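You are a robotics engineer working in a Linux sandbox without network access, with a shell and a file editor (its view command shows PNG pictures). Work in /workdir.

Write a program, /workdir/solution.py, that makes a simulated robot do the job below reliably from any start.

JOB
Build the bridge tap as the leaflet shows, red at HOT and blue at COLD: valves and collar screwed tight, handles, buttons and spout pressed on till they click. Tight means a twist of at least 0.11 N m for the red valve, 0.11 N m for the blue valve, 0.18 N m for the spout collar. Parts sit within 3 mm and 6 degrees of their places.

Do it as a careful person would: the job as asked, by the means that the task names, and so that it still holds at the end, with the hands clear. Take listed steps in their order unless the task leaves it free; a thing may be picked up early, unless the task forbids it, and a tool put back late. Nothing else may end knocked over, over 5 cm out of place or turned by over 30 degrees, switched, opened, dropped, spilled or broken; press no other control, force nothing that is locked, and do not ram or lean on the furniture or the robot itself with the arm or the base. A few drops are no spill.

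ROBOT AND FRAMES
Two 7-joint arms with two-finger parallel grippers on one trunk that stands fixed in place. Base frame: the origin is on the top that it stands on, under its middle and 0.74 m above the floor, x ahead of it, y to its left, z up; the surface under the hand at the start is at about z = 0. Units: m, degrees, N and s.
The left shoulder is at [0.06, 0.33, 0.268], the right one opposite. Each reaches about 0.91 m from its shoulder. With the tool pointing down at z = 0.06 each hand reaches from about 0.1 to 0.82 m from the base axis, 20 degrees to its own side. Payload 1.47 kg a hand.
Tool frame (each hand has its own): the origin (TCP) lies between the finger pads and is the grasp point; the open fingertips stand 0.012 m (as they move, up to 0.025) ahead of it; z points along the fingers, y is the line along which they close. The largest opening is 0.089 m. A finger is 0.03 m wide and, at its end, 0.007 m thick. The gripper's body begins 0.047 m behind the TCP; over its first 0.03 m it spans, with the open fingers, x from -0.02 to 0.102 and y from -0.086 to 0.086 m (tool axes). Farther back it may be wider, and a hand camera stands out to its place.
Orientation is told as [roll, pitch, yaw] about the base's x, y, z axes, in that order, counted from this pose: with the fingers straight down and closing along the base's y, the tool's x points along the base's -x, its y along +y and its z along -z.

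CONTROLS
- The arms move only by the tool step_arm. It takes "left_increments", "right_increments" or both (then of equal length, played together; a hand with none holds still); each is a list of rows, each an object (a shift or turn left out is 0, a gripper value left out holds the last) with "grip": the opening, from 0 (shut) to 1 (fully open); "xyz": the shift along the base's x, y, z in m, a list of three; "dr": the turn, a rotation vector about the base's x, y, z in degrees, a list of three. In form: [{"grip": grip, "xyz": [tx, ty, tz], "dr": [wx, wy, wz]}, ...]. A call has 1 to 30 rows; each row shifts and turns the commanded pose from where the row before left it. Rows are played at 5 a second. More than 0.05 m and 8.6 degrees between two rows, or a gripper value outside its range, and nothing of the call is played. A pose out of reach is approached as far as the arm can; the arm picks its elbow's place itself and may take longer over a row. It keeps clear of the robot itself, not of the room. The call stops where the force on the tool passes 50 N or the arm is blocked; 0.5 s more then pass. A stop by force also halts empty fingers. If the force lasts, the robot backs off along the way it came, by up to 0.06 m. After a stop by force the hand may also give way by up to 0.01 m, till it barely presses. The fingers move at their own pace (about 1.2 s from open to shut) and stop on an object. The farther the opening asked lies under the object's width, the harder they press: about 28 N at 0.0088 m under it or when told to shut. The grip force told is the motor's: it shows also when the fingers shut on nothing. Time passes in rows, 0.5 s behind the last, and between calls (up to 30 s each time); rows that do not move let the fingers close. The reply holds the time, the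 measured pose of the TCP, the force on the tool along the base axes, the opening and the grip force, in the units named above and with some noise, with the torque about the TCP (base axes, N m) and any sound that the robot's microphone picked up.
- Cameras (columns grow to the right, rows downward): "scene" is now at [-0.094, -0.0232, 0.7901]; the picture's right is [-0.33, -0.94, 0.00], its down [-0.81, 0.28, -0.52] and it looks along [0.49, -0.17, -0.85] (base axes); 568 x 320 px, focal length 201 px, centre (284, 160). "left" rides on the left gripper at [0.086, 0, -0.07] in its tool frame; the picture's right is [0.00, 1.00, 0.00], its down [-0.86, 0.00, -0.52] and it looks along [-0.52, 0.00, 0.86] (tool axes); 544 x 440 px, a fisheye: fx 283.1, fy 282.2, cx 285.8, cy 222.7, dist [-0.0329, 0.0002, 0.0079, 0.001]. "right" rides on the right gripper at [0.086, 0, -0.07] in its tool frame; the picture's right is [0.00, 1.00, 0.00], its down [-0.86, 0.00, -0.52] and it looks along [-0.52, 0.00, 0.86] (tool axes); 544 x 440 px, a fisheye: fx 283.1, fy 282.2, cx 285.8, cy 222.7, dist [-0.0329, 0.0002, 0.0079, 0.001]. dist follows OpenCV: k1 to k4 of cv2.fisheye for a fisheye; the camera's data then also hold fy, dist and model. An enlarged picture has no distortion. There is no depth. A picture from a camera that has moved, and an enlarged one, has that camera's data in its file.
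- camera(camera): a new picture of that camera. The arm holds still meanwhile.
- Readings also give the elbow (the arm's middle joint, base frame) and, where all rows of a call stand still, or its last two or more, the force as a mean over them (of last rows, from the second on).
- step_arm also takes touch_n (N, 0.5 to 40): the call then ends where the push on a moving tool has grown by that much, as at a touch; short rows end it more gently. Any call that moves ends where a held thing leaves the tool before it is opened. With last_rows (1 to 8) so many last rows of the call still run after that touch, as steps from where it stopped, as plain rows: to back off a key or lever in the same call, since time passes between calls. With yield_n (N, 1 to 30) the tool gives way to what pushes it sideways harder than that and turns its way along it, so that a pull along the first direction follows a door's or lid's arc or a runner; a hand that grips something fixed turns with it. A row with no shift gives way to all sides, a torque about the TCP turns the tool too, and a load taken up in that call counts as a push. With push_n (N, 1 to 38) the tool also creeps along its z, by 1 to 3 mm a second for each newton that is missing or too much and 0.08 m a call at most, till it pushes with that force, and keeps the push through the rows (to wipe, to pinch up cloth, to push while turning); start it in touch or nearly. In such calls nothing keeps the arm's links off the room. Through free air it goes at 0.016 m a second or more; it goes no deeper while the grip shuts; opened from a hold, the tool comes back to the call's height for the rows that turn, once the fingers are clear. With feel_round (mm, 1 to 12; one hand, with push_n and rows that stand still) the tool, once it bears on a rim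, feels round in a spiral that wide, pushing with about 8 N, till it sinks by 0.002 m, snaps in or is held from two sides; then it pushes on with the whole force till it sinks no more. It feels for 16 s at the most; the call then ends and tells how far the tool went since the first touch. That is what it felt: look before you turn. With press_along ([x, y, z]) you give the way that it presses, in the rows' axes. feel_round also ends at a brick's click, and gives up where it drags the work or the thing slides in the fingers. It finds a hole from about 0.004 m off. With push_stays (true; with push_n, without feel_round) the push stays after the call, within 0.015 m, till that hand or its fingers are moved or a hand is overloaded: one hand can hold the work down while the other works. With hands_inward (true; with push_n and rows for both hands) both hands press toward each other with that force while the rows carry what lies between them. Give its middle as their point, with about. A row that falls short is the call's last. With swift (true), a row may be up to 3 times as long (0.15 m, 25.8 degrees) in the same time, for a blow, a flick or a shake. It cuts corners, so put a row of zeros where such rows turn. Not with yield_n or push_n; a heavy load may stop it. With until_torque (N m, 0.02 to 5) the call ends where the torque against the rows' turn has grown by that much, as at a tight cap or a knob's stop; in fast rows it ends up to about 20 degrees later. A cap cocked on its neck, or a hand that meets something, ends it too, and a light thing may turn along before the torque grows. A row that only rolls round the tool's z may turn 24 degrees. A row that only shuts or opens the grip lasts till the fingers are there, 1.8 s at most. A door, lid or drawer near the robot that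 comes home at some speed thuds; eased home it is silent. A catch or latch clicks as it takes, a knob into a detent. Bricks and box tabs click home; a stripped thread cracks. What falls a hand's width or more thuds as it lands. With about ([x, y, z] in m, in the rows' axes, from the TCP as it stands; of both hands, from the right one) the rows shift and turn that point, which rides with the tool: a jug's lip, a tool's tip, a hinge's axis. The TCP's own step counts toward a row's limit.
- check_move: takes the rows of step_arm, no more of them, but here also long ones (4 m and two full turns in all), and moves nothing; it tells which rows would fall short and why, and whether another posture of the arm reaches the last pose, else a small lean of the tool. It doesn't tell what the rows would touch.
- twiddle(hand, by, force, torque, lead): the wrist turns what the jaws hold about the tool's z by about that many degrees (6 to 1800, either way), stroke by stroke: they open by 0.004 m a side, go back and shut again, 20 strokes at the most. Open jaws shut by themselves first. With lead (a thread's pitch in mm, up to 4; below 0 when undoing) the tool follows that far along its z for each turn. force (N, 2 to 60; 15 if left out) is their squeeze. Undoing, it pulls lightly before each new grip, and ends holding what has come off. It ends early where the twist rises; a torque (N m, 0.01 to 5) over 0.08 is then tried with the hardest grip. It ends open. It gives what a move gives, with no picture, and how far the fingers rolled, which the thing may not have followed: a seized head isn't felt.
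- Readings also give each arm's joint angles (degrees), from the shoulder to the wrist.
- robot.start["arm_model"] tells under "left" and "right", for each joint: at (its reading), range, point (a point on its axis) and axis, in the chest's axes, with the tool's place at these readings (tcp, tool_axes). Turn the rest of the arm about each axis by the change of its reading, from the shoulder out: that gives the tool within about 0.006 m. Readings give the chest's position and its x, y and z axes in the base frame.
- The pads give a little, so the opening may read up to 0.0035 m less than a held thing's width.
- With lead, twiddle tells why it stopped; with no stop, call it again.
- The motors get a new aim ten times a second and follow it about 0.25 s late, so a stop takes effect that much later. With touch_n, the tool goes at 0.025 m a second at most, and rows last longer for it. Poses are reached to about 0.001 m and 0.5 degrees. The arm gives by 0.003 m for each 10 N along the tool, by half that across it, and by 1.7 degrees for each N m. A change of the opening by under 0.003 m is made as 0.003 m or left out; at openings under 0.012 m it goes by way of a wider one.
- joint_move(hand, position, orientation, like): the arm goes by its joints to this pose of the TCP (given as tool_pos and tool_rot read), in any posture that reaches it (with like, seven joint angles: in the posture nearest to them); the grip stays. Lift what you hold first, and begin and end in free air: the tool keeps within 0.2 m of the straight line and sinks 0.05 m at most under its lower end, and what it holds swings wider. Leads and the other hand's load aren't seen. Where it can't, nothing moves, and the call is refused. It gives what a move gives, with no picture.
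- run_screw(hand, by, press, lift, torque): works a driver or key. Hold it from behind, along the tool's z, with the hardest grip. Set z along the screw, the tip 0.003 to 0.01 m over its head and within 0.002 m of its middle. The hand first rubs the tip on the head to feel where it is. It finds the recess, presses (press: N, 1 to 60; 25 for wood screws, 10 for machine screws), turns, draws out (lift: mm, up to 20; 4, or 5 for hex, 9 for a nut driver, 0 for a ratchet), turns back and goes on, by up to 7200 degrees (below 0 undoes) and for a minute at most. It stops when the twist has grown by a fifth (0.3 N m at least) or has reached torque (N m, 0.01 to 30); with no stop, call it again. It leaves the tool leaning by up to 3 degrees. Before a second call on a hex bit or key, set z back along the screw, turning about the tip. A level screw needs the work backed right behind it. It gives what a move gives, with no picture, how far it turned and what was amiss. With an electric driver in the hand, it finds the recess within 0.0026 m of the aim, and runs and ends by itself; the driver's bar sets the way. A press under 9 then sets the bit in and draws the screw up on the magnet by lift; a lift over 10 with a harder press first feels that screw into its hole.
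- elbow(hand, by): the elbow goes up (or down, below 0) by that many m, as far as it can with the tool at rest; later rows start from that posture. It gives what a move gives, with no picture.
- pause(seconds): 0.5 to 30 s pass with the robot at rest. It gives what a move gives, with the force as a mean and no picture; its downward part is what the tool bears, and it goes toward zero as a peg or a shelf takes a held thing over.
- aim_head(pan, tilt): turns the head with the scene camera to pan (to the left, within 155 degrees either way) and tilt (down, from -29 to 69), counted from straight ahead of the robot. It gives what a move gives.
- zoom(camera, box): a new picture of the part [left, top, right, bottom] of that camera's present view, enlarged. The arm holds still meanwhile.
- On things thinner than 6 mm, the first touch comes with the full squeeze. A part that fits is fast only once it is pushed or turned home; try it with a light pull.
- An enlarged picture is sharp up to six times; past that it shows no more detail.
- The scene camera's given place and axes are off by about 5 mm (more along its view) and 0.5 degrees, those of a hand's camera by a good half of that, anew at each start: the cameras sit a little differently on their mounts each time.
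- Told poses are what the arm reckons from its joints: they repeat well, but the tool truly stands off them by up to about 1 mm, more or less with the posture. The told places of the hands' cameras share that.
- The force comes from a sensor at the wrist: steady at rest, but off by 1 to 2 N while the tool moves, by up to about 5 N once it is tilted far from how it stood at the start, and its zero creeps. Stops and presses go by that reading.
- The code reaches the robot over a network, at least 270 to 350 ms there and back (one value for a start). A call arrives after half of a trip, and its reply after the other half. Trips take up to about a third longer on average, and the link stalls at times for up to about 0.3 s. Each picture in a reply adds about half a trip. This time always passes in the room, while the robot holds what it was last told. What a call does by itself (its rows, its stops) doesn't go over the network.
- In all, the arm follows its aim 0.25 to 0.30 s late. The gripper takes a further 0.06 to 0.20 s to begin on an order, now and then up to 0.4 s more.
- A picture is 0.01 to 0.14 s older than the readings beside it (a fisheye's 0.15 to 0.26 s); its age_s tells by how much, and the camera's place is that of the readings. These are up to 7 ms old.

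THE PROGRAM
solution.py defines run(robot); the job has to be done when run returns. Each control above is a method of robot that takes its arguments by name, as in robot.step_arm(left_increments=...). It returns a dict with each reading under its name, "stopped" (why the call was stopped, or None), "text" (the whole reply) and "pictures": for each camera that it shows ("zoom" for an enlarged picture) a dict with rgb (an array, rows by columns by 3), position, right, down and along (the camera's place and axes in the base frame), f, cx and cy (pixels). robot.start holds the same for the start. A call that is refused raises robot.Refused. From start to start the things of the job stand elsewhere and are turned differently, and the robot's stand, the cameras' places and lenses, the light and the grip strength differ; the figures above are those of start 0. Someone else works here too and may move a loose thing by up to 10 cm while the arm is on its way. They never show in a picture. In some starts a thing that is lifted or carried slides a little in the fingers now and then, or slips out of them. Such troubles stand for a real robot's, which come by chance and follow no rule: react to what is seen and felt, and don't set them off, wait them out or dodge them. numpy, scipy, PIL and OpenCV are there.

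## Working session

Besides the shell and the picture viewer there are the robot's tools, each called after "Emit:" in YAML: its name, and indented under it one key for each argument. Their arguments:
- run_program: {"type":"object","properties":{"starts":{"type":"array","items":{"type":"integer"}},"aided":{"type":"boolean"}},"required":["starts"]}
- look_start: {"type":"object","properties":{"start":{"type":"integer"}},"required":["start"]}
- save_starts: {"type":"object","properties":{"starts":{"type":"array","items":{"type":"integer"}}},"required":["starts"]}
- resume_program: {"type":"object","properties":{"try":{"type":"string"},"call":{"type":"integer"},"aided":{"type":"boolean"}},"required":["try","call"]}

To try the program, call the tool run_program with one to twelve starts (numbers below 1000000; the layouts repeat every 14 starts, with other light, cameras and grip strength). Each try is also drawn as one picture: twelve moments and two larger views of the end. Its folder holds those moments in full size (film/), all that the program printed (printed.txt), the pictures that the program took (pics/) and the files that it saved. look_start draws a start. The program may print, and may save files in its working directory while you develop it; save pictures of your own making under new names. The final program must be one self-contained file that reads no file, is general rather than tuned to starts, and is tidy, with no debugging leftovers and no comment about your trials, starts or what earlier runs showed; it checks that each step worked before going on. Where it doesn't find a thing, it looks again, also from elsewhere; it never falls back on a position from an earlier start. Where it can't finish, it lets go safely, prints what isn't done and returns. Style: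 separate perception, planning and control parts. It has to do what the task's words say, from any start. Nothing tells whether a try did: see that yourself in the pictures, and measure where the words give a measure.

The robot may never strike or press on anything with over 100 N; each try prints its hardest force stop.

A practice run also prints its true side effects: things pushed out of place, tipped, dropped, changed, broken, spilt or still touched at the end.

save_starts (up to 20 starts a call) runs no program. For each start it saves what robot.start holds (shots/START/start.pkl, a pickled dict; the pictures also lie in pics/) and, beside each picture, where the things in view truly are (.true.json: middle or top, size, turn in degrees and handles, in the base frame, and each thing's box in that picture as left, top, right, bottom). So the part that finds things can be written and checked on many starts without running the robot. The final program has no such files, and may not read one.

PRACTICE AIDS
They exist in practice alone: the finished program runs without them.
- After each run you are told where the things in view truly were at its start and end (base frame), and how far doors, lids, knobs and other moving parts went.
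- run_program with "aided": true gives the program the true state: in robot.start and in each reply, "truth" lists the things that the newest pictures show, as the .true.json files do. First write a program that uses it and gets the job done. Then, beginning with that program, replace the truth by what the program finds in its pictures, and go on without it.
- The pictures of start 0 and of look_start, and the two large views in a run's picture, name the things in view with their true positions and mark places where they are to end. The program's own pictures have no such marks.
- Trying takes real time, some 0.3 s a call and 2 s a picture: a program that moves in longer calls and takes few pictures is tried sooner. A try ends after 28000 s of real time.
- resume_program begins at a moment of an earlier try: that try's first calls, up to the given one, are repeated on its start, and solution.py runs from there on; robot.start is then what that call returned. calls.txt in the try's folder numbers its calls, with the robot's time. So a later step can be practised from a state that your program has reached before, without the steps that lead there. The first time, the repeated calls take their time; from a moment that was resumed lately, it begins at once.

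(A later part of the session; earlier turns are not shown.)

```bash
cd /workdir && cat exp/debug.py; cat seg.sh lg.sh; W=200 ./seg.sh 032_start3 2500 2800 | head -80
```

```text
# ---- development logging (not part of the final program) ----
import pickle, time, builtins, traceback
np.set_printoptions(precision=4, suppress=True, linewidth=220)
_out = open('out.txt', 'w'); _D = dict(views=[], events=[], link=None, zooms=0)
def _log(*a): builtins.print('%6.1f' % (_D['link'].readings['t'] if _D['link'] else 0), *a, file=_out, flush=True)
def _mm(v): return '[' + ' '.join('%.1f' % (1000 * x) for x in np.ravel(v)) + ']'
def _step(a, b): d = difference(a, b); return _mm(d[:3]) + '[' + ' '.join('%.1f' % x for x in np.degrees(d[3:])) + ']'
def _pack(t): return (t.kind.name, t.place.copy(), t.trust)
def _state(w): return dict(table=(w.table.place, w.table.half), tap=w.tap and _pack(w.tap), leaflet=w.leaflet and _pack(w.leaflet), hot=w.hot, loose=[_pack(t) for t in w.loose], mounted={SEATS.index(s): _pack(t) for s, t in w.mounted.items()}, fallen=[k.name for k in w.fallen])
def _event(kind, **k): _D['events'].append(dict(kind=kind, t=_D['link'].readings['t'], **k))
def _wrap(owner, name):
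    def deco(f):
        old = getattr(owner, name) if owner else globals()[name]
        new = lambda *a, **k: f(old, *a, **k)
        setattr(owner, name, new) if owner else globals().__setitem__(name, new)
    return deco
def _hwm():
    except Exception as e: return str(e)
_calls = open('moves.txt', 'w')
@_wrap(Link, 'call')
def _(old, s, name, **k):
    _D['link'] = s; _D['n'] = _D.get('n', 0) + 1
    try: r = old(s, name, **k)
    except Refusal as e: _log('REFUSED', str(e)[:200]); raise
    if name == 'zoom': _D['zooms'] += 1
    elif name == 'camera': pass
    else:
        h = k.get('hand') or ('left' if 'left_increments' in k else 'right'); rows = k.get(h + '_increments')
        builtins.print(_D['n'], r['t'], name[:4], h[0], (len(rows), {a: np.round(b, 4).tolist() for a, b in rows[0].items()}) if rows else np.round(k.get('like', [])), {a: b for a, b in k.items() if a in ('touch_n', 'until_torque', 'feel_round', 'push_n')} or '', '|', r[h + '_tool_pos'], r[h + '_tool_rot'], 'lag', _step(next(x for x in s.hands if x.side == h).tool, next(x for x in s.hands if x.side == h).target), 'F', r[h + '_contact_force'], 'M', r[h + '_moment'], r[h + '_finger_gap'], r[h + '_grasp_force'], np.round(r[h + '_joint angles']), r.get('heard') or '', (r['stopped'] or '')[:150], file=_calls, flush=True)
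        if r.get('heard'): _log('   heard', r['heard'], 'F', r[h + '_contact_force'])
        if r['stopped'] and not any(w in r['stopped'] for w in ('as was asked', 'push on')): _log('   stopped', _D['n'], r['stopped'][:170])
    return r
@_wrap(Hand, 'zoom')
def _(old, s, *a):
    v = old(s, *a); v.id = _D['zooms']
    _D['views'].append(dict(id=v.id, f=v.f, cx=v.centre[0] + .5, cy=v.centre[1] + .5, camera=v.camera, body=v.body, tool=v.screens[0][1], gap=s.gap, hand=s.side, t=s.link.readings['t'])); return v
@_wrap(None, 'stitched')
def _(old, views): v = old(views); v.id = tuple(x.id for x in views); return v
@_wrap(None, 'true_mount')
def _(old, mount, shots): m, share = old(mount, shots); _log('mount', _step(m, mount), '%.2f' % share); return m, share
@_wrap(World, 'find_fixtures')
def _(old, w, views): old(w, views); _log('fixtures', w.tap and (_mm(w.tap.place[:2, 3]), round(heading(w.tap.place[:3, 0]), 1), w.hot), w.leaflet and _mm(w.leaflet.place[:2, 3]))
@_wrap(World, 'update')
def _(old, w, view):
    _event('update', view=view.id, world=_state(w)); t = time.process_time(); won = old(w, view)
    _log(' view', view.id, '%.1fs' % (time.process_time() - t), ', '.join('%s%s %.2f' % (t.kind.name.replace('index ', '').replace('swan neck ', ''), '' if usual(t) else '(fallen)', t.trust) for t in won), '| missing', [k.name for k in w.missing()] or ''); return won
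@_wrap(None, 'in_fingers')
def _(old, view, thing, tool):
    _event('held', view=view.id, thing=_pack(thing)); new, share = old(view, thing, tool)
    _log('  held', view.id, _step(inverse(tool) @ new.place, inverse(tool) @ thing.place), '%.2f' % share); return new, share
@_wrap(World, 'align')
def _(old, w, view, seat, screens=()):
    _event('align', view=view.id, world=_state(w), seat=SEATS.index(seat), screens=[p for _, p in screens]); a = w.seat_pose(seat, 0); rise, share = old(w, view, seat, screens)
    _log('  align', view.id, _mm((w.seat_pose(seat, 0) - a)[:2, 3]), '->', _mm(w.seat_pose(seat, 0)[:2, 3]), 'yaw %.2f rise %.1f share %.2f' % (heading(w.tap.place[:3, 0]), rise * 1000, share)); return rise, share
@_wrap(World, 'on_seat')
def _(old, w, view, seat, rise):
    _event('on_seat', view=view.id, world=_state(w), seat=SEATS.index(seat), rise=rise); _D['sup'] = []; t = old(w, view, seat, rise)
    _log('  on_seat', view.id, _step(t.place, w.seat_pose(seat, seat.home)) if t else None, ' '.join('%.2f' % s for s in _D['sup'])); return t
@_wrap(World, 'best_on_seat')
def _(old, *a): t, s = old(*a); _D['sup'].append(s); return t, s
@_wrap(World, 'bareness')
def _(old, *a): s = old(*a); _D['sup'].append(s); return s
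@_wrap(Step, 'do')
def _(old, f): _D['world'] = f.world; _D['seat'] = f.seat; _log('=====', f.seat.name, 'call', _D['n'], _hwm()); return old(f)
@_wrap(Step, 'choose')
def _(old, f, thing):
    t = time.process_time(); h, tr, d = old(f, thing)
    if h is None: _log(' NO PLAN', _mm(thing.middle), '%.1fs' % (time.process_time() - t))
    else: _log(' plan', _mm(thing.middle), 'tilt %.0f' % angle(thing.place[:3, 2], UP), h.side, 'direct' if d else 'RELAY>%.0f' % angle(tr.goals[0, :3, 2], UP), 'cost %.1f gap %.1f lean %.0f/%.0f' % (tr.cost, tr.gap * 1000, angle((thing.place @ tr.grasp)[:3, 2], -UP), angle(tr.grasp[:3, 2], -UP)), '%.1fs' % (time.process_time() - t))
    return h, tr, d
@_wrap(Porter, 'found_again')
def _(old, f, h, thing):
    seen = old(f, h, thing); seen or _log(' NOT THERE'); return seen
@_wrap(Porter, 'as_planned')
def _(old, f, h, seen, thing, tr):
    ok = old(f, h, seen, thing, tr); _log(' again' if ok else ' NOT AS PLANNED', _step(seen.place, thing.place)); return ok
@_wrap(Porter, 'pick')
def _(old, f, h, thing, tr): old(f, h, thing, tr); _log(' picked gap', h.gap, h.reading('grasp_force'))
@_wrap(World, 'read_labels')
def _(old, w, views): old(w, views); _log('labels', w.hot)
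@_wrap(Hand, 'lower')
def _(old, h, depth):
    z, a, n = h.force, h.held.place[:3, 3], _D['n']; ok = old(h, depth); b = h.held.place[:3, 3]; c = (h.tool @ h.mount)[:3, 3]
    _log(' lower' if ok else ' STUCK', h.side[0], 'steps', _D['n'] - n - 1, 'foot', _mm(b), 'off', _mm((b - _D['world'].seat_pose(_D['seat'], _D['seat'].carried)[:3, 3]) @ spin(UP, heading(b - c))), 'F', np.round((h.force - z) @ spin(UP, heading(b - c)), 1)); return ok
@_wrap(Hand, 'press')
def _(old, h, zero):
    n, a = h.link.clicks, h.tool[:3, 3]; ok = old(h, zero); _log(' pressed' if h.link.clicks > n else ' NO CLICK' if ok else ' NO TOUCH', 'from z', _mm(a[2]), 'by', _mm(h.tool[:3, 3] - a)); return ok
@_wrap(Hand, 'swing')
def _(old, h, q):
    ok = old(h, q)
    if not ok: _log('STRAYED', h.side, np.round(q), np.round(h.joints))
    return ok
@_wrap(Space, 'route')
def _(old, s, a, b, rng):
    t = time.process_time(); way = old(s, a, b, rng); t = time.process_time() - t
    if way is None or t > 3: _log('NOWAY' if way is None else ' slow route', np.round(a), np.round(b), '%.1fs' % t, s.clearance(np.array([a, b])))
    return way
@_wrap(Step, 'stroke')
def _(old, f, h, stroke):
    went = old(f, h, stroke)
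    if f.tight: _log(' tight after %.0f' % f.screwed, 'M', h.reading('moment'), 'F', h.force, h.gap, h.side)
    return went
@_wrap(Porter, 'recover')
def _(old, f):
    import sys; e = sys.exc_info(); _log('TROUBLE', e[1], [x.name for x in traceback.extract_tb(e[2]) if x.name not in ('_', '<lambda>')], 'call', _D['n']); _D['troubles'] = _D.get('troubles', 0) + 1
    if _D['troubles'] > 12: raise SystemError('too many troubles')
    return old(f)
@_wrap(World, 'reconsider')
def _(old, w, views, thing):
    _event('reconsider', view=tuple(v.id for v in views), world=_state(w), thing=_pack(thing)); t = time.process_time(); new = old(w, views, thing)
    _log(' reconsider', [v.id for v in views], thing.kind.name, 'tilt %.0f' % angle(thing.place[:3, 2], UP), '->', new and ('tilt %.0f' % angle(new.place[:3, 2], UP), _mm(new.middle), '%.2f' % new.trust), '%.1fs' % (time.process_time() - t)); return new
@_wrap(Step, 'straighten')
def _(old, f): a = f.swivel; old(f); _log(' swivel %.1f -> %.1f' % (a, f.swivel))
@_wrap(Porter, 'drag')
def _(old, f, thing): _log(' DRAG', _mm(thing.middle)); old(f, thing)
@_wrap(Hand, 'let_go')
def _(old, h, gap):
    t = h.held; low = apply(t.place, t.kind.shape.cloud)[:, 2].min()
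    if low < 0.05: _log(' let go', _mm(t.middle), 'tilt %.0f lowest %.1f' % (angle(t.place[:3, 2], UP), low * 1000))
    return old(h, gap)
_run = run
def run(robot):
    try: _run(robot)
    except Exception: _log(traceback.format_exc()); builtins.print('CRASH', traceback.format_exc()[-300:])
    finally:
        _log('END troubles', _D.get('troubles', 0), 'MB', _hwm(), 'cpu %.0f' % time.process_time()); pickle.dump(dict(views=_D['views'], events=_D['events']), open('log.pkl', 'wb'))
#!/bin/bash
# seg.sh run t0 t1 [drop regex]
awk -v a=$2 -v b=$3 '$1+0>=a && $1+0<=b' runs/$1/out.txt | grep -v -E "REFUSED|heard thud|${4:-zzzz}" | sed -E "s/  */ /g;s/'//g;s/, /,/g;s/ \| missing *$//;s/; the commanded.*//;s/-0\.0/0/g;s/\b0\.0\b/0/g;s/\[do,/[/;s/ [0-9.]+s( |$)/ /" | cut -c1-${W:-130}
#!/bin/bash
# lg.sh run_start [pattern to keep] : compact log
grep -E "${2:-=====|TROUBLE|STUCK|lower|plan|NOT |NO CLICK|tight|STRAYED|NOWAY|REFUSED|stopped|END|Error}" /workdir/runs/$1/out.txt | sed "s/  */ /g;s/'//g;s/, /,/g" | cut -c1-${W:-170}
2506.5 view 207 spout(fallen) 1.67 | missing [valve block]
2528.4 reconsider [208,209,210] swan neck spout tilt 90 -> (tilt 90,[523.4 -262.7 13.4],1.50) 
2528.4 LOCATED swan neck spout [523.4 -262.7 13.4] tilt 90 truth ([-1.4 1.7 -1.4],91)
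2528.4 plan [523.4 -262.7 13.4] tilt 90 right direct cost 3.2 gap 34.0 lean 30/60 
2550.4 reconsider [211] swan neck spout tilt 90 -> (tilt 90,[524.1 -262.4 13.4],1.50) 
2550.4 again [0.3 -2.0 0][0 0 -1.4]
2562.1 held 212 [1.5 0.5 -2.0][-0.1 0.1 0.2] 0.13
2562.1 picked gap 0.0229 27.9
2574.7 held 213 [9.7 0.1 -21.7][0 13.3 0] 0.27
2574.7 held 214 [9.7 0.1 -21.9][0 13.3 0] 0.25
2574.7 TROUBLE the swan neck spout was not made out in the fingers [bring,insert,aim] call 1375
2580.7 held 215 [9.7 0.2 -21.9][0 13.3 0.1] 0.26
2589.9 stopped 1382 stopped in row 1 (right hand): the held thing left the tool
2599.9 align 216 [1.9 -1.3] -> [339.1 -299.0] yaw 45.13 rise -0.1 share 0.75
2599.9 on_seat 216 None 0.16 0.71
2609.4 view 217 spout(fallen) 1.72 | missing [valve block]
2613.0 view 218 spout(fallen) 1.73 | missing [valve block]
2634.8 reconsider [219,220,221] swan neck spout tilt 90 -> (tilt 90,[569.7 -386.9 13.4],1.50) 
2634.8 LOCATED swan neck spout [569.7 -386.9 13.4] tilt 90 truth ([1.3 -1.1 -1.4],91)
2634.8 plan [569.7 -386.9 13.4] tilt 90 right direct cost 2.8 gap 34.0 lean 30/60 
2649.5 reconsider [222] swan neck spout tilt 90 -> (tilt 90,[570.1 -388.0 13.4],1.50) 
2649.5 again [2.9 -0.3 0][0 0 -1.6]
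2660.8 held 223 [-0.2 -0.5 0.2][0.1 -0.1 -0.2] 0.20
2660.8 picked gap 0.0229 28.0
2671.4 held 224 [7.0 -0.2 -16.2][0 9.9 -0.1] 0.30
2671.4 held 225 [-0.2 0.3 1.0][-0.1 -0.5 0.1] 0.31
2671.4 TROUBLE the swan neck spout was not made out in the fingers [bring,insert,aim] call 1425
2677.8 held 226 [7.1 -0.1 -16.4][0 10.0 0] 0.35
2689.1 held 227 [-1.4 0.1 1.2][0 -0.8 0] 0.18
2694.5 let go [522.5 -262.0 22.6] tilt 90 lowest 9.2
2710.0 align 228 [0.8 0.6] -> [340.0 -298.4] yaw 45.15 rise -0.1 share 0.75
2710.0 on_seat 228 None 0.17 0.65
2716.7 view 229 spout(fallen) 1.71 | missing [valve block]
2741.1 reconsider [230,231,232] swan neck spout tilt 90 -> (tilt 90,[526.1 -260.6 13.4],1.50) 
2741.1 LOCATED swan neck spout [526.1 -260.6 13.4] tilt 90 truth ([1.9 -0.4 -1.4],91)
2741.1 plan [526.1 -260.6 13.4] tilt 90 right direct cost 2.8 gap 34.0 lean 30/60 
2759.0 reconsider [233] swan neck spout tilt 90 -> (tilt 90,[527.8 -260.8 13.4],1.50) 
2759.0 again [1.3 -1.6 0][0 0 0.8]
2770.3 held 234 [-0.1 0.3 -0.1][-0.1 0 0.1] 0.16
2770.3 picked gap 0.0229 27.4
2783.0 held 235 [-0.2 -0.3 0.5][0.1 -0.3 -0.1] 0.28
2783.0 held 236 [-0.2 -0.4 0.4][0.1 -0.2 -0.1] 0.27
2783.0 TROUBLE the swan neck spout was not made out in the fingers [bring,insert,aim] call 1482
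2789.3 held 237 [-0.2 -0.4 0.3][0.1 -0.2 -0.2] 0.26
```

```bash
cd /workdir && export OMP_NUM_THREADS=1 OPENBLAS_NUM_THREADS=1; cat rp.py | head -60; cat t47.py; python3 rp.py 032_start3 212 213 223 224 234 235
```

```text
"""offline replay of a run's views"""
import glob,pickle,numpy as np,cv2,sys,os,re
from PIL import Image
from dev import *
S=load()
KINDS={k.name:k for k in S.BLOCKS+S.PARTS+(S.TAP,S.LEAFLET)}
class Run:
    def __init__(s,name):
        s.dir=sorted(glob.glob('/workdir/runs/*%s'%name))[-1] if not os.path.isdir('/workdir/runs/'+name) else '/workdir/runs/'+name
        d=pickle.load(open(s.dir+'/log.pkl','rb')); s.meta={v['id']:v for v in d['views']}; s.events=d['events']
        s.pics=sorted(glob.glob(s.dir+'/pics/*_zoom.png'),key=lambda f:int(os.path.basename(f).split('_')[0]))
    def rgb(s,i):
        f=s.dir+'/v%03d.jpg'%i
        return np.array(Image.open(f if os.path.exists(f) else s.pics[i-1]).convert('RGB'))
    def view(s,i):
        if isinstance(i,tuple): return S.stitched([s.view(k) for k in i])
        m=s.meta[i]
        v=S.View(dict(rgb=s.rgb(i),f=m['f'],cx=m['cx'],cy=m['cy']),m['camera'],m['body'],[(S.fingers_shape(m['gap']),m['tool'])]); v.id=i
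        return v
    def event(s,kind,view):
        return next(e for e in s.events if e['kind']==kind and (e['view']==view or isinstance(e['view'],tuple) and view in e['view']))
def thing(p): return S.Thing(KINDS[p[0]],p[1].copy(),p[2])
def world(d):
    w=S.World(S.Table(d['table'][0],*(2*d['table'][1]))); w.tap=d['tap'] and thing(d['tap']); w.leaflet=d['leaflet'] and thing(d['leaflet']); w.hot=d['hot']
    w.loose=[thing(p) for p in d['loose']]; w.mounted={S.SEATS[k]:thing(p) for k,p in d['mounted'].items()}; w.fallen={KINDS[n] for n in d['fallen']}
    return w
def montage(ims,cols,out='m.png',size=544):
    ims=[cv2.resize(i,(size,size),interpolation=cv2.INTER_AREA) if i.shape[:2]!=(size,size) else i for i in ims]
    while len(ims)%cols: ims.append(np.zeros_like(ims[0]))
    cv2.imwrite(out,np.vstack([np.hstack(ims[k:k+cols]) for k in range(0,len(ims),cols)]))
def show(r,i,overlay=True):
    ev=[e for e in r.events if e['view']==i or isinstance(e['view'],tuple) and i in e['view']]
    v=r.view(ev[0]['view'] if ev else i); im=draw(S,v,[],gamma=0.8); held=[]
    for e in ev if overlay else []:
        if e['kind']=='held':
            t,sh=S.in_fingers(v,thing(e['thing']),v.screens[0][1]); held=[t.screen]; draw(S,v,[t.screen],col=(255,255,0),im=im)
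        if e['kind']=='align':
            w=world(e['world']); seat=S.SEATS[e['seat']]; sc=[(seat.kind.shape,p) for p in e['screens']]
            z,_=w.align(v,seat,sc); bb=[(t.kind.shape,S.raised(t.place,z)) for t in w.built]; draw(S,v,bb,bb+sc,im=im)
        if e['kind']=='on_seat':
            w=world(e['world']); t=w.on_seat(v,S.SEATS[e['seat']],e['rise']); draw(S,v,[t.screen] if t else [],[x.screen for x in w.built],col=(255,0,255),im=im)
        if e['kind']=='update':
            w=world(e['world']); draw(S,v,[t.screen for t in w.loose],col=(0,0,255),im=im); won=w.update(v); draw(S,v,[t.screen for t in won+w.fixed],im=im)
    cv2.putText(im,str(i),(5,20),0,0.7,(0,255,255),2)
    return im
if __name__=='__main__':
    a=sys.argv[1:]; plain='-p' in a; a=[x for x in a if x!='-p']; ims=[]
    for x in a:
        if not x.isdigit(): r=Run(x)
        else: ims.append(show(r,int(x),not plain))
    montage(ims,min(3,len(ims)) if len(ims)!=4 else 2)
from rp import *
import time
np.set_printoptions(precision=1,suppress=True)
only=os.environ.get('ONLY','')
for name in sys.argv[1:]:
    r=Run(name); seqs=[]; 
    L=open(r.dir+'/out.txt').read().split('\n'); first=set(); olds={}
    for a,b in zip(L,L[1:]):
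        m=re.match(r' *[\d.]+ +held (\d+) \[(.*)\]\[(.*)\] ([\d.]+)',a)
        if m: olds.setdefault(int(m[1]),(np.array((m[2]+' '+m[3]).split(),float),float(m[4])))
        if m and 'picked' in b: first.add(int(m[1]))
    for e in r.events:
        if e['kind']!='held': continue
        if e['view'] in first or not seqs: seqs.append([])
        seqs[-1].append(e)
    for seq in seqs:
        if not re.search(only,seq[0]['thing'][0]): continue
        load=None; out=[]
        for e in seq:
            v=r.view(e['view']); tool=v.screens[0][1]; th=thing(e['thing'])
            if load is None: load=l0=S.inverse(tool)@th.place
            new,sh=S.in_fingers(v,S.Thing(th.kind,tool@load),tool)
            if sh>0.5: load=S.inverse(tool)@new.place
            out.append('%.2f/%.2f'%(olds[e['view']][1],sh))
        M=S.pose(th.kind.shape.middle); D=lambda T: (S.difference(T@M,l0@M)*np.repeat((1000,57.3),3))[[0,2,4]]
        o=sum(olds[e['view']][0] for e in seq if olds[e['view']][1]>0.5)
        print(name[-2:],seq[0]['view'],th.kind.name[-6:],'old',(o+np.zeros(6))[[0,2,4]],'new',(S.difference(load,l0)*np.repeat((1000,57.3),3))[[0,2,4]],' '.join(out[:4]),flush=True)
```

View /workdir/m.png

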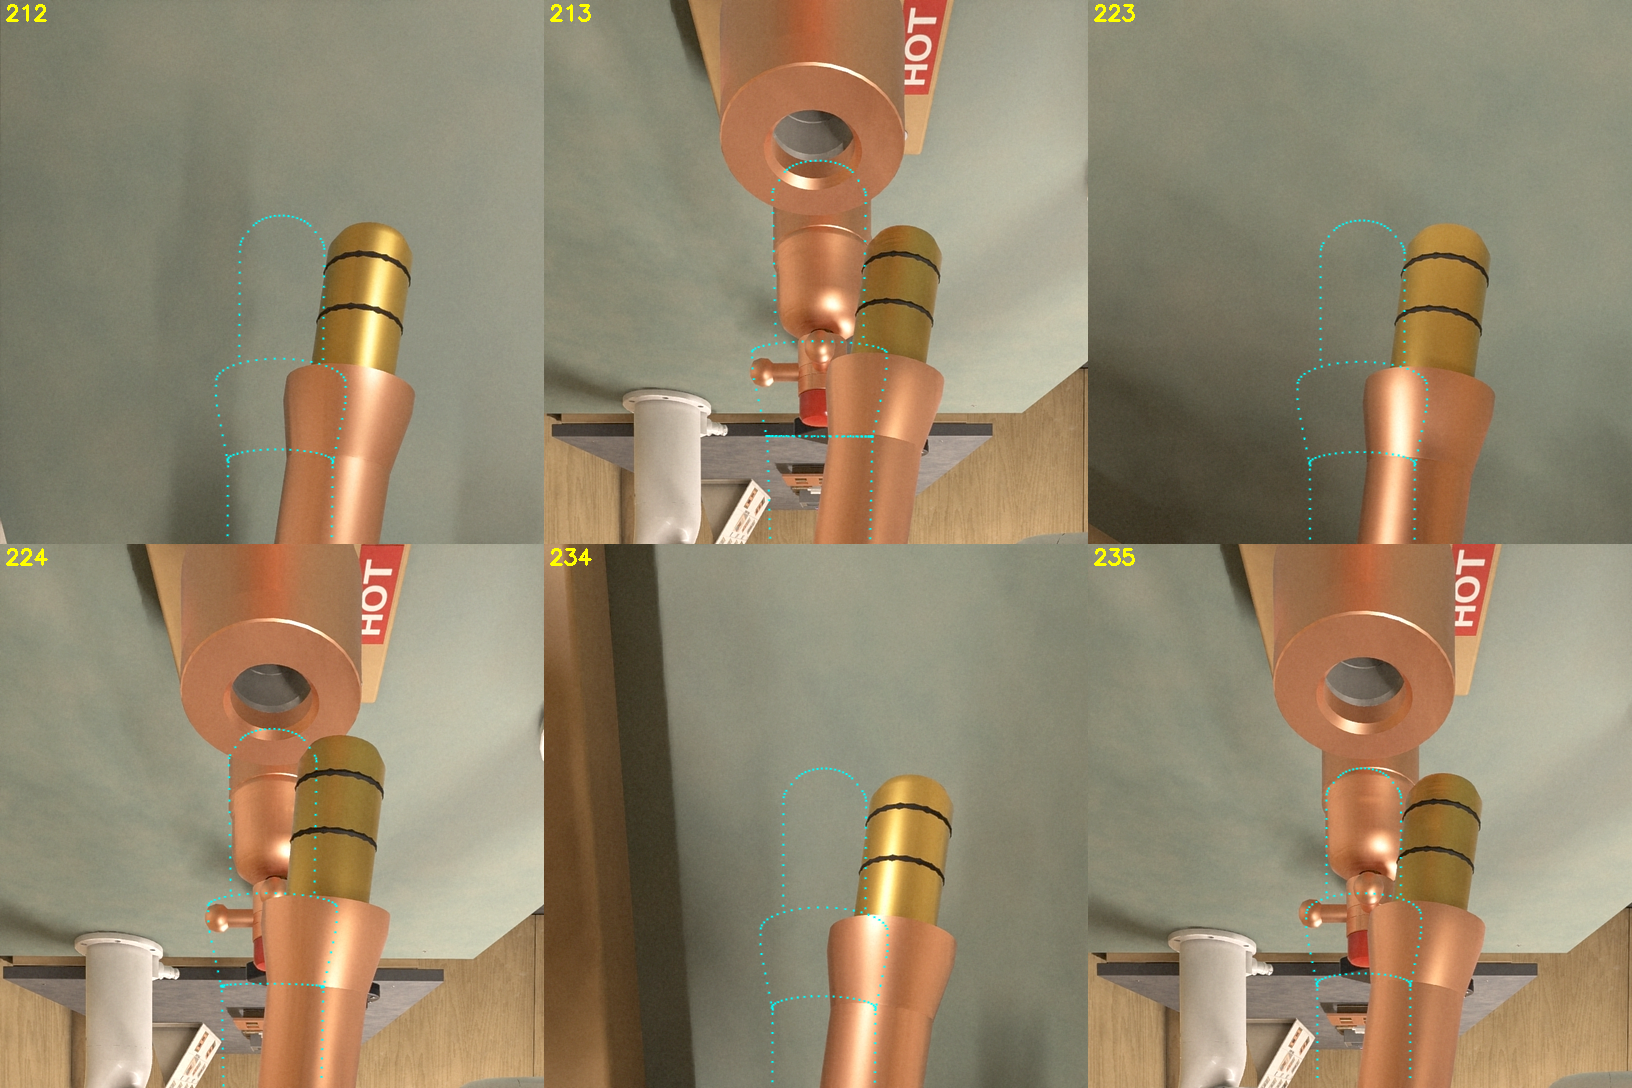

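```bash
cd /workdir && W=220 ./seg.sh 032_start3 1720 1830; grep -n " 17[89][0-9]\.[0-9]* " runs/032_start3/moves.txt | cut -c1-330 | sed 's/  */ /g'; cat runs/032_start2/printed.txt | tail -5; ls runs/032_start2
```

```text
1723.3 align 143 [0.5 1.8] -> [337.6 -296.4] yaw 45.19 rise -0.4 share 0.72
1723.3 on_seat 143 None 0.33 0.70
1733.2 view 144 spout collar 1.83,nylon bush(fallen) 1.71
1739.3 view 145 spout collar 1.87,nylon bush(fallen) 1.73
1757.8 reconsider [146,147,148] nylon bush tilt 180 -> (tilt 180,[529.8 -346.4 12.5],1.50) 
1757.8 LOCATED nylon bush [529.8 -346.4 12.5] tilt 180 truth None
1757.8 plan [529.8 -346.4 12.5] tilt 180 right RELAY>90 cost 2.5 gap 42.0 lean 30/150 
1782.1 reconsider [149] nylon bush tilt 180 -> (tilt 180,[528.3 -348.7 12.5],1.50) 
1782.1 again [-1.5 -2.3 0][0 0 0]
1789.8 stopped 973 stopped in row 1 (right hand): the force on the tool passed its limit at 50 N (the readings are from after the stop)
1789.8 TROUBLE the right arm was stopped: stopped in row 1 (right hand): the force on the tool passed its limit at 50 N (the readings are from after the stop)
1806.5 view 150 spout collar 1.86,nylon bush(fallen) 1.74
1823.6 reconsider [151,152,153] nylon bush tilt 180 -> (tilt 180,[529.7 -346.5 12.5],1.50) 
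1823.6 LOCATED nylon bush [529.7 -346.5 12.5] tilt 180 truth None
1823.6 plan [529.7 -346.5 12.5] tilt 180 right RELAY>90 cost 2.2 gap 42.0 lean 30/150 
820:968 1780.4 step r (1, {}) | [0.5374, -0.3382, 0.0849] [0.0, -30.1, -134.2] lag [-0.3 0.0 0.3][-0.1 0.1 -0.1] F [-0.1, -0.4, -0.4] M [0.04, -0.01, -0.02] 0.0159 0.0 [ 9. 30. -2. 101. -18. 74. -30.] 
821:969 1782.1 step r (1, {'grip': 0.473}) | [0.5374, -0.3383, 0.0849] [0.0, -30.1, -134.2] lag [-0.3 -0.1 0.3][-0.1 0.1 -0.1] F [0.2, -0.5, -0.6] M [0.04, 0.05, -0.04] 0.042 0.1 [ 9. 30. -2. 101. -18. 74. -30.] 
822:971 1784.2 step r (1, {'xyz': [0.0103, 0.0099, -0.0046], 'dr': [-0.0, 0.0, -0.0]}) | [0.5472, -0.3286, 0.0799] [0.0, -30.1, -134.2] lag [-0.8 -0.3 -0.1][-0.1 0.1 -0.1] F [0.2, -1.1, -0.6] M [0.11, 0.04, -0.07] 0.042 0.0 [ 9. 32. -1. 98. -18. 75. -29.] 
823:972 1787.9 step r (10, {'xyz': [-0.0009, -0.0009, -0.0048], 'dr': [0.0, 0.0, 0.0]}) {'touch_n': 7} | [0.5396, -0.3368, 0.0324] [0.0, -30.1, -134.1] lag [0.6 0.8 0.7][-0.1 0.1 -0.0] F [0.1, -0.8, -0.9] M [0.06, 0.05, -0.05] 0.042 0.0 [ 9. 36. -2. 101. -19. 68. -28.] 
824:973 1789.8 step r (1, {'grip': 0.0}) | [0.54, -0.3365, 0.0336] [-0.1, -30.2, -134.1] lag [1.0 1.1 1.9][-0.1 0.2 -0.1] F [-0.4, 0.4, 1.8] M [-0.01, 0.14, -0.04] 0.0244 28.0 [ 9. 36. -2. 101. -19. 69. -28.] stopped in row 1 (right hand): the force on the tool passed its limit at 50 N (the readings are from after the stop
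825:974 1791.7 step l (5, {}) | [0.3339, 0.2821, 0.3995] [0.0, 2.2, 169.8] lag [0.2 0.2 -0.6][-0.0 -0.2 -0.2] F [-0.2, 0.9, 0.3] M [-0.11, -0.04, -0.02] 0.0159 0.0 [ 9. -38. 0. 122. 0. 94. -0.] 
826:975 1793.6 step r (5, {}) | [0.5401, -0.3365, 0.0336] [-0.1, -30.2, -134.1] lag [1.1 1.1 1.9][-0.1 0.2 -0.1] F [-0.3, 0.0, 2.0] M [0.06, 0.14, -0.06] 0.0244 27.9 [ 9. 36. -2. 101. -19. 69. -28.] 
827:976 1794.9 step r (1, {'grip': 0.3536}) | [0.5405, -0.337, 0.0331] [0.2, -30.0, -134.3] lag [1.5 0.6 1.4][-0.1 -0.1 -0.1] F [0.3, -0.7, -0.8] M [0.05, 0.08, -0.06] 0.0316 0.1 [ 9. 36. -2. 101. -19. 69. -28.] 
828:977 1797.7 step r (9, {'xyz': [0.001, 0.0009, 0.0044], 'dr': [-0.0134, -0.0138, -0.0157]}) {'touch_n': 15} | [0.5487, -0.3285, 0.0727] [0.2, -30.0, -134.3] lag [1.0 1.0 1.0][0.0 -0.0 0.0] F [0.4, -0.9, -1.5] M [0.04, 0.12, -0.08] 0.0316 0.1 [ 9. 33. -1. 98. -18. 74. -29.] 
829:978 1799.4 step r (1, {'grip': 0.1802}) | [0.5488, -0.3288, 0.0724] [0.2, -30.0, -134.3] lag [1.1 0.7 0.7][0.0 -0.0 0.0] F [0.3, -0.8, -1.5] M [0.03, 0.11, -0.07] 0.0157 0.1 [ 9. 33. -1. 98. -18. 74. -29.] 
Stopped because the red index button at HOT does not sit right. Not done: red index button at HOT, blue index button at COLD, nylon bush, spout collar, swan neck spout.
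calls.txt
film
film.png
log.pkl
moves.txt
out.txt
pics
printed.txt
solution.py
```

```bash
cd /workdir && W=170 ./seg.sh 032_start1 2830 3700 "view|LOCATED" | head -90
```

```text
2835.9 held 251 [1.3 -0.4 -1.4][0.1 1.8 0.2] 0.90
2835.9 picked gap 0.0216 28.0
2842.3 held 252 [-0.1 -0.2 -1.6][0 1.2 -0.1] 0.88
2848.2 let go [434.6 -125.3 14.9] tilt 90 lowest 1.5
2879.2 reconsider [254,255,256] swan neck spout tilt 90 -> (tilt 90,[434.9 -124.5 13.4],1.50) 
2879.2 plan [434.9 -124.5 13.4] tilt 90 left direct cost 3.7 gap 34.0 lean 45/45 
2913.1 reconsider [257] swan neck spout tilt 90 -> (tilt 90,[434.6 -125.9 13.4],1.50) 
2913.1 again [-0.4 -1.4 0][0 0 0]
2924.1 held 258 [-7.5 -1.3 14.5][0.5 -4.3 -0.3] 0.42
2924.1 picked gap 0.0221 27.8
2937.1 held 259 [12.7 -0.3 -24.1][0.1 13.0 -0.1] 0.27
2937.1 held 260 [-7.2 -1.0 16.5][0.4 -3.4 -0.3] 0.45
2937.1 TROUBLE the swan neck spout was not made out in the fingers [bring,insert,aim] call 1556
2941.1 held 261 [-7.2 -1.0 16.4][0.4 -3.4 -0.3] 0.45
2952.9 held 262 [-4.8 -0.9 16.0][0.4 -1.6 -0.3] 0.45
2958.2 let go [376.5 -44.9 25.3] tilt 90 lowest 11.9
2977.1 align 263 [2.5 -1.3] -> [230.1 -50.1] yaw 09 rise -0.8 share 0.74
2977.1 on_seat 263 None 0.16 0.62
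3002.8 reconsider [265,266,267] swan neck spout tilt 90 -> (tilt 90,[377.0 -50.1 13.4],1.50) 
3002.8 plan [377.0 -50.1 13.4] tilt 90 left direct cost 3.5 gap 34.0 lean 45/45 
3023.8 reconsider [268] swan neck spout tilt 90 -> (tilt 90,[377.3 -48.8 13.4],1.50) 
3023.8 again [-0.1 2.7 0][0 0 -0.8]
3034.7 held 269 [-7.5 -1.9 14.9][0.8 -4.4 -0.4] 0.45
3034.7 picked gap 0.0221 27.8
3048.7 held 270 [-23.8 -0.3 32.8][0.1 -23.7 -0.1] 0.41
3048.7 held 271 [14.2 -0.4 -28.4][0.1 13.7 -0.1] 0.29
3048.7 TROUBLE the swan neck spout was not made out in the fingers [bring,insert,aim] call 1617
3052.5 held 272 [14.1 -0.9 -28.1][0.2 13.6 -0.4] 0.37
3063.9 held 273 [-7.4 -1.7 14.6][0.7 -4.4 -0.4] 0.45
3069.3 let go [376.2 -44.3 26.1] tilt 90 lowest 12.6
3086.9 align 274 [-0.1 0.2] -> [230.0 -49.9] yaw -0.11 rise -0.9 share 0.72
3086.9 on_seat 274 None 0.15 0.62
3111.9 reconsider [276,277,278] swan neck spout tilt 90 -> (tilt 90,[377.0 -46.6 13.4],1.50) 
3111.9 plan [377.0 -46.6 13.4] tilt 90 left direct cost 3.4 gap 34.0 lean 45/45 
3132.6 reconsider [279] swan neck spout tilt 90 -> (tilt 90,[377.5 -45.8 13.4],1.50) 
3132.6 again [-0.1 2.5 0][0 0 -1.0]
3143.7 held 280 [-22.0 -1.2 26.1][0.5 -12.6 -0.2] 0.33
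3143.7 picked gap 0.0221 27.5
3157.4 held 281 [13.5 -0.3 -26.5][0.1 14.4 -0.1] 0.29
3157.4 held 282 [13.4 -0.6 -28.9][0.2 12.0 -0.3] 0.37
3157.4 TROUBLE the swan neck spout was not made out in the fingers [bring,insert,aim] call 1675
3161.4 held 283 [13.4 -0.6 -28.8][0.2 12.0 -0.3] 0.36
3173.2 held 284 [-37.2 -0.9 32.0][0.3 -30.5 -0.1] 0.32
3177.9 let go [375.9 -44.8 31.6] tilt 90 lowest 18.1
3196.6 align 285 [0.2 -0.1] -> [230.2 -50.1] yaw -0.11 rise -0.8 share 0.71
3196.6 on_seat 285 None 0.13 0.63
3225.2 reconsider [287,288,289] swan neck spout tilt 90 -> (tilt 90,[377.2 -49.9 13.4],1.50) 
3225.2 plan [377.2 -49.9 13.4] tilt 90 left direct cost 3.3 gap 34.0 lean 45/45 
3246.4 reconsider [290] swan neck spout tilt 90 -> (tilt 90,[377.5 -48.7 13.4],1.50) 
3246.4 again [-0.1 2.2 0][0 0 -0.7]
3257.4 held 291 [-7.1 -1.9 14.9][0.8 -4.5 -0.4] 0.44
3257.4 picked gap 0.0221 28.1
3272.2 held 292 [8.1 -0.5 -17.0][0.1 5.9 -0.2] 0.27
3272.2 held 293 [10.5 -0.6 -20.1][0.2 9.8 -0.2] 0.32
3272.2 TROUBLE the swan neck spout was not made out in the fingers [bring,insert,aim] call 1731
3276.2 held 294 [10.5 -0.6 -20.1][0.2 9.8 -0.2] 0.31
3287.9 held 295 [-6.6 -1.1 17.1][0.4 -2.9 -0.3] 0.50
3293.0 let go [375.5 -44.9 26.5] tilt 90 lowest 13.2
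3310.4 align 296 [-0.2 0.1] -> [230.0 -50.0] yaw -0.11 rise -0.8 share 0.75
3310.4 on_seat 296 None 0.15 0.61
3338.6 reconsider [298,299,300] swan neck spout tilt 90 -> (tilt 90,[376.7 -50.3 13.4],1.50) 
3338.6 plan [376.7 -50.3 13.4] tilt 90 right direct cost 4.1 gap 34.0 lean 30/60 
3370.3 reconsider [301] swan neck spout tilt 90 -> (tilt 90,[376.6 -48.8 13.4],1.50) 
3370.3 again [-0.3 2.3 0][0 0 -0.5]
3381.4 held 302 [-2.6 0.1 7.5][0 -3.8 0] 0.27
3381.4 picked gap 0.0229 28.0
3393.8 held 303 [19.7 -1.0 -43.1][0.2 26.4 -0.4] 0.36
3393.8 held 304 [19.7 -0.9 -43.3][0.2 26.6 -0.4] 0.35
3393.8 TROUBLE the swan neck spout was not made out in the fingers [bring,insert,aim] call 1795
3400.0 held 305 [19.7 -0.9 -43.1][0.1 26.4 -0.4] 0.37
3411.0 held 306 [-8.8 0 14.5][0 -10.0 0] 0.21
3416.9 let go [374.5 -44.5 13.3] tilt 90 lowest 0.2
3442.2 align 307 [-0.4 -0.4] -> [229.6 -50.4] yaw 09 rise -0.8 share 0.70
3442.2 on_seat 307 None 0.17 0.73
3475.5 reconsider [309,310,311] swan neck spout tilt 90 -> (tilt 90,[381.0 -52.3 13.4],1.50) 
3475.5 plan [381.0 -52.3 13.4] tilt 90 right direct cost 3.3 gap 34.0 lean 30/60 
3503.7 reconsider [312] swan neck spout tilt 90 -> (tilt 90,[379.4 -50.9 13.4],1.50) 
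3503.7 again [-0.6 3.8 0][0 0 -1.5]
3515.0 held 313 [6.3 -0.1 -2.7][0 0.6 0] 0.20
3515.0 picked gap 0.0229 28.0
3525.9 held 314 [18.3 -0.3 -14.9][0.1 13.4 -0.1] 0.32
3525.9 held 315 [1.1 0.4 3.5][-0.1 -0.3 0.2] 0.28
3525.9 TROUBLE the swan neck spout was not made out in the fingers [bring,insert,aim] call 1863
3531.9 held 316 [18.5 -0.4 -14.5][0.1 13.8 -0.1] 0.33
3542.8 held 317 [-9.9 0 11.5][0 -3.6 0] 0.19
3548.2 let go [374.9 -45.1 20.2] tilt 90 lowest 7.1
3574.9 align 318 [-0.1 0.2] -> [229.5 -50.2] yaw -0.10 rise -0.9 share 0.70
3574.9 on_seat 318 None 0.08 0.74
3607.1 reconsider [320,321,322] swan neck spout tilt 90 -> (tilt 90,[382.6 -52.6 13.4],1.50) 
3607.1 plan [382.6 -52.6 13.4] tilt 90 left direct cost 3.9 gap 34.0 lean 30/60 
```

```bash
cd /workdir && cat t36.py; cat ed.py; cat exp/inject.py; sed -n 1,200p src/a_head.py | grep -n "class Shape" ; grep -n "cloud\|skin" src/a_head.py
```

```text
"""planning for fallen parts"""
from t22 import *
rng=np.random.default_rng(int(os.environ.get('SEED',0)))
cases=[(6,180),(6,48),(6,90),(8,180),(8,81),(9,180),(9,90),(2,180),(2,93),(4,180),(10,90)]
if os.environ.get('K'): cases=[c for c in cases if str(c[0]) in os.environ['K'].split(',')]
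for n in [int(a) for a in sys.argv[1:]]:
  for k,tilt in cases:
    c,f=setup(n); w=c.world; seat=S.SEATS[k]
    for s in S.SEATS[:k]:
        w.forget(w.known(s.kind)[0]); w.mounted[s]=S.Thing(s.kind,w.seat_pose(s,s.home))
    old=w.known(seat.kind)[0]; w.forget(old); kind=seat.kind
    for _ in range(200):
        R=S.spin(S.UP,rng.uniform(0,360))@S.spin((0,1,0),tilt)@S.spin(S.UP,rng.choice([90,-90]) if kind is S.SPOUT else rng.uniform(0,360) if tilt==180 else 0)
        p=old.middle+(rng.normal(0,0.03,3) if kind is not S.SPOUT else rng.normal(0,0.1,3))
        th=S.Thing(kind,S.settled(kind.shape,S.pose(p-R@kind.shape.middle,R),0),1.5)
        pts=S.apply(th.place,kind.shape.cloud)
        if f.obstacles(0.07).clearance(np.c_[pts,0*pts[:,0]]).min()>0 and w.table.inside(pts).min()>0: break
    w.loose.append(th); st=S.Step(f,seat); out=[]
    for rep in range(4):
        t0=time.time(); h,tr,direct=st.choose(th); dt=time.time()-t0
        if h is None: out.append('NO PLAN %.0fs'%dt); break
        w.forget(th); goal,q,_=S.plan_placing(c.space(h,tr.gap),h.joints,kind,tr.grasp,tr.goals,seat.mouth+S.CLEAR-seat.carried if direct else S.HOVER)
        if goal is None: out.append('NO GOAL'); break
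        g=S.angle(goal[:3,2],S.UP)
        out.append('%s %s c%.1f g%.0f %.0f/%.0f %.0fs'%(h.side[0],'D' if direct else 'R>%.0f'%g,tr.cost,tr.gap*1000,S.angle((th.place@tr.grasp)[:3,2],-S.UP),S.angle((goal@tr.grasp)[:3,2],-S.UP),dt))
        if direct: break
        rest=0 if g<40 or kind is S.HANDLE and g<80 else 180 if g>150 else min((t for t,_ in kind.falls),key=lambda t:abs(t-90))
        R=goal[:3,:3] if kind is S.SPOUT else S.spin(S.UP,S.heading(goal[:3,2]))@S.spin((0,1,0),rest)
        th=S.Thing(kind,S.settled(kind.shape,S.pose(S.apply(goal,kind.shape.middle)-R@kind.shape.middle,R),0),1.5); w.loose.append(th); st.setbacks.update({(x,False):2 for x in c.hands})
    print(n,kind.name[-6:],tilt,np.round(p[:2],2),' | '.join(out),flush=True)
import os
def path(f): return f if f.startswith('/') else '/workdir/'+f if '/' in f else '/workdir/src/'+f
def sub(f,a,b,n=1):
    f=path(f); s=open(f).read(); assert s.count(a)>=1,(f,a); open(f,'w').write(s.replace(a,b) if n==0 else s.replace(a,b,n))
def between(f,a,b,new):
    f=path(f); s=open(f).read(); i=s.index(a); j=s.index(b,i+1) if b else len(s); open(f,'w').write(s[:i]+new+s[j:])


# ---- practice harness: lets each part go once, to exercise the recovery ----
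_I = dict(mode=None, rng=None, lost=None)
def _drop(h, where):
    _I['mode'] = None; _I['lost'] = h.load.kind; _log('INJECT', where, h.load.kind.name, _mm(h.held.middle))
    h.link.call('step_arm', **{h.side + '_increments': [{'grip': min(1, (h.gap + 0.02) / FULL_GAP)}] + [{}] * 8})
    raise Trouble('injected')
@_wrap(Step, 'do')
def _(old, f):
    _I['rng'] = _I['rng'] or np.random.default_rng(int(abs(f.crew.hands[0].tool[0, 3]) * 1e6))
    _I['mode'] = _I['rng'].choice(['no', 'low', 'carry'], p=(1, 0, 0) if f.kind.bed is VALVE_BLOCK else (0.0, 0.5, 0.5) if f.kind is SPOUT else (0.15, 0.35, 0.5)); _D['troubles'] = 0
    return old(f)
@_wrap(Hand, 'swing')
def _(old, h, q):
    ok = old(h, q)
    if h.load and _I['mode'] == 'carry' and _I['rng'].random() < 0.6: _drop(h, 'carry')
    return ok
@_wrap(Porter, 'pick')
def _(old, f, h, thing, tr):
    old(f, h, thing, tr)
    if _I['mode'] == 'low':
        for _ in range(10):
            goal = nudged(raised(h.tool, 0.03), np.r_[0, 0, 0, np.radians(_I['rng'].uniform(10, 40)) * level(_I['rng'].uniform(0, 360))])
            if f.crew.space(h, h.gap + 0.02).postures([[h.tool, goal]], h.joints)[1][0] < 9: h.glide(goal); break
        _drop(h, 'low')
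@_wrap(Porter, 'free')
def _(old, f, h):
    if h.load and _I['lost']:
        h.link.call('step_arm', **{h.side + '_increments': [{'grip': 0.0}]}); _I['lost'] = None
    return old(f, h)
@_wrap(Crew, 'locate')
def _(old, c, kind, *a, **k):
    got = old(c, kind, *a, **k)
    if kind in c.world.fallen:
        ts = [t for t in c.link.readings.get('truth', []) if t['name'] == kind.name]
        t = min(ts, key=lambda t: apart(t['centre'], got.middle), default=None)
        _log(' LOCATED', kind.name, _mm(got.middle), 'tilt %.0f' % angle(got.place[:3, 2], UP), 'truth', t and (_mm(np.array(t['centre']) - got.middle), t.get('tilt')))
    return got
156:    def holds(self, p, skin):
160:        return ((z > self.outer[0, 1] + skin) & (z < self.outer[-1, 1] - skin)
161:                & (r < np.interp(z, self.outer[:, 1], self.outer[:, 0]) - skin)
162:                & ((r > inner + skin) | (inner == 0)))
210:    def holds(self, p, skin):
211:        return (p @ self.faces.T < self.bounds - skin).all(-1)
253:        self.cloud = np.vstack([lump for lump, _ in self.lumps])
254:        self.middle = (self.cloud.min(0) + self.cloud.max(0)) / 2
255:        self.radius = np.linalg.norm(self.cloud - self.middle, axis=1).max()
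258:    def skin(self):
272:    def holds(self, points, skin):
273:        """Which points are inside by more than skin."""
274:        return np.any([piece.holds(apply(inverse(piece.place), points), skin) for piece in self.pieces], axis=0)
```

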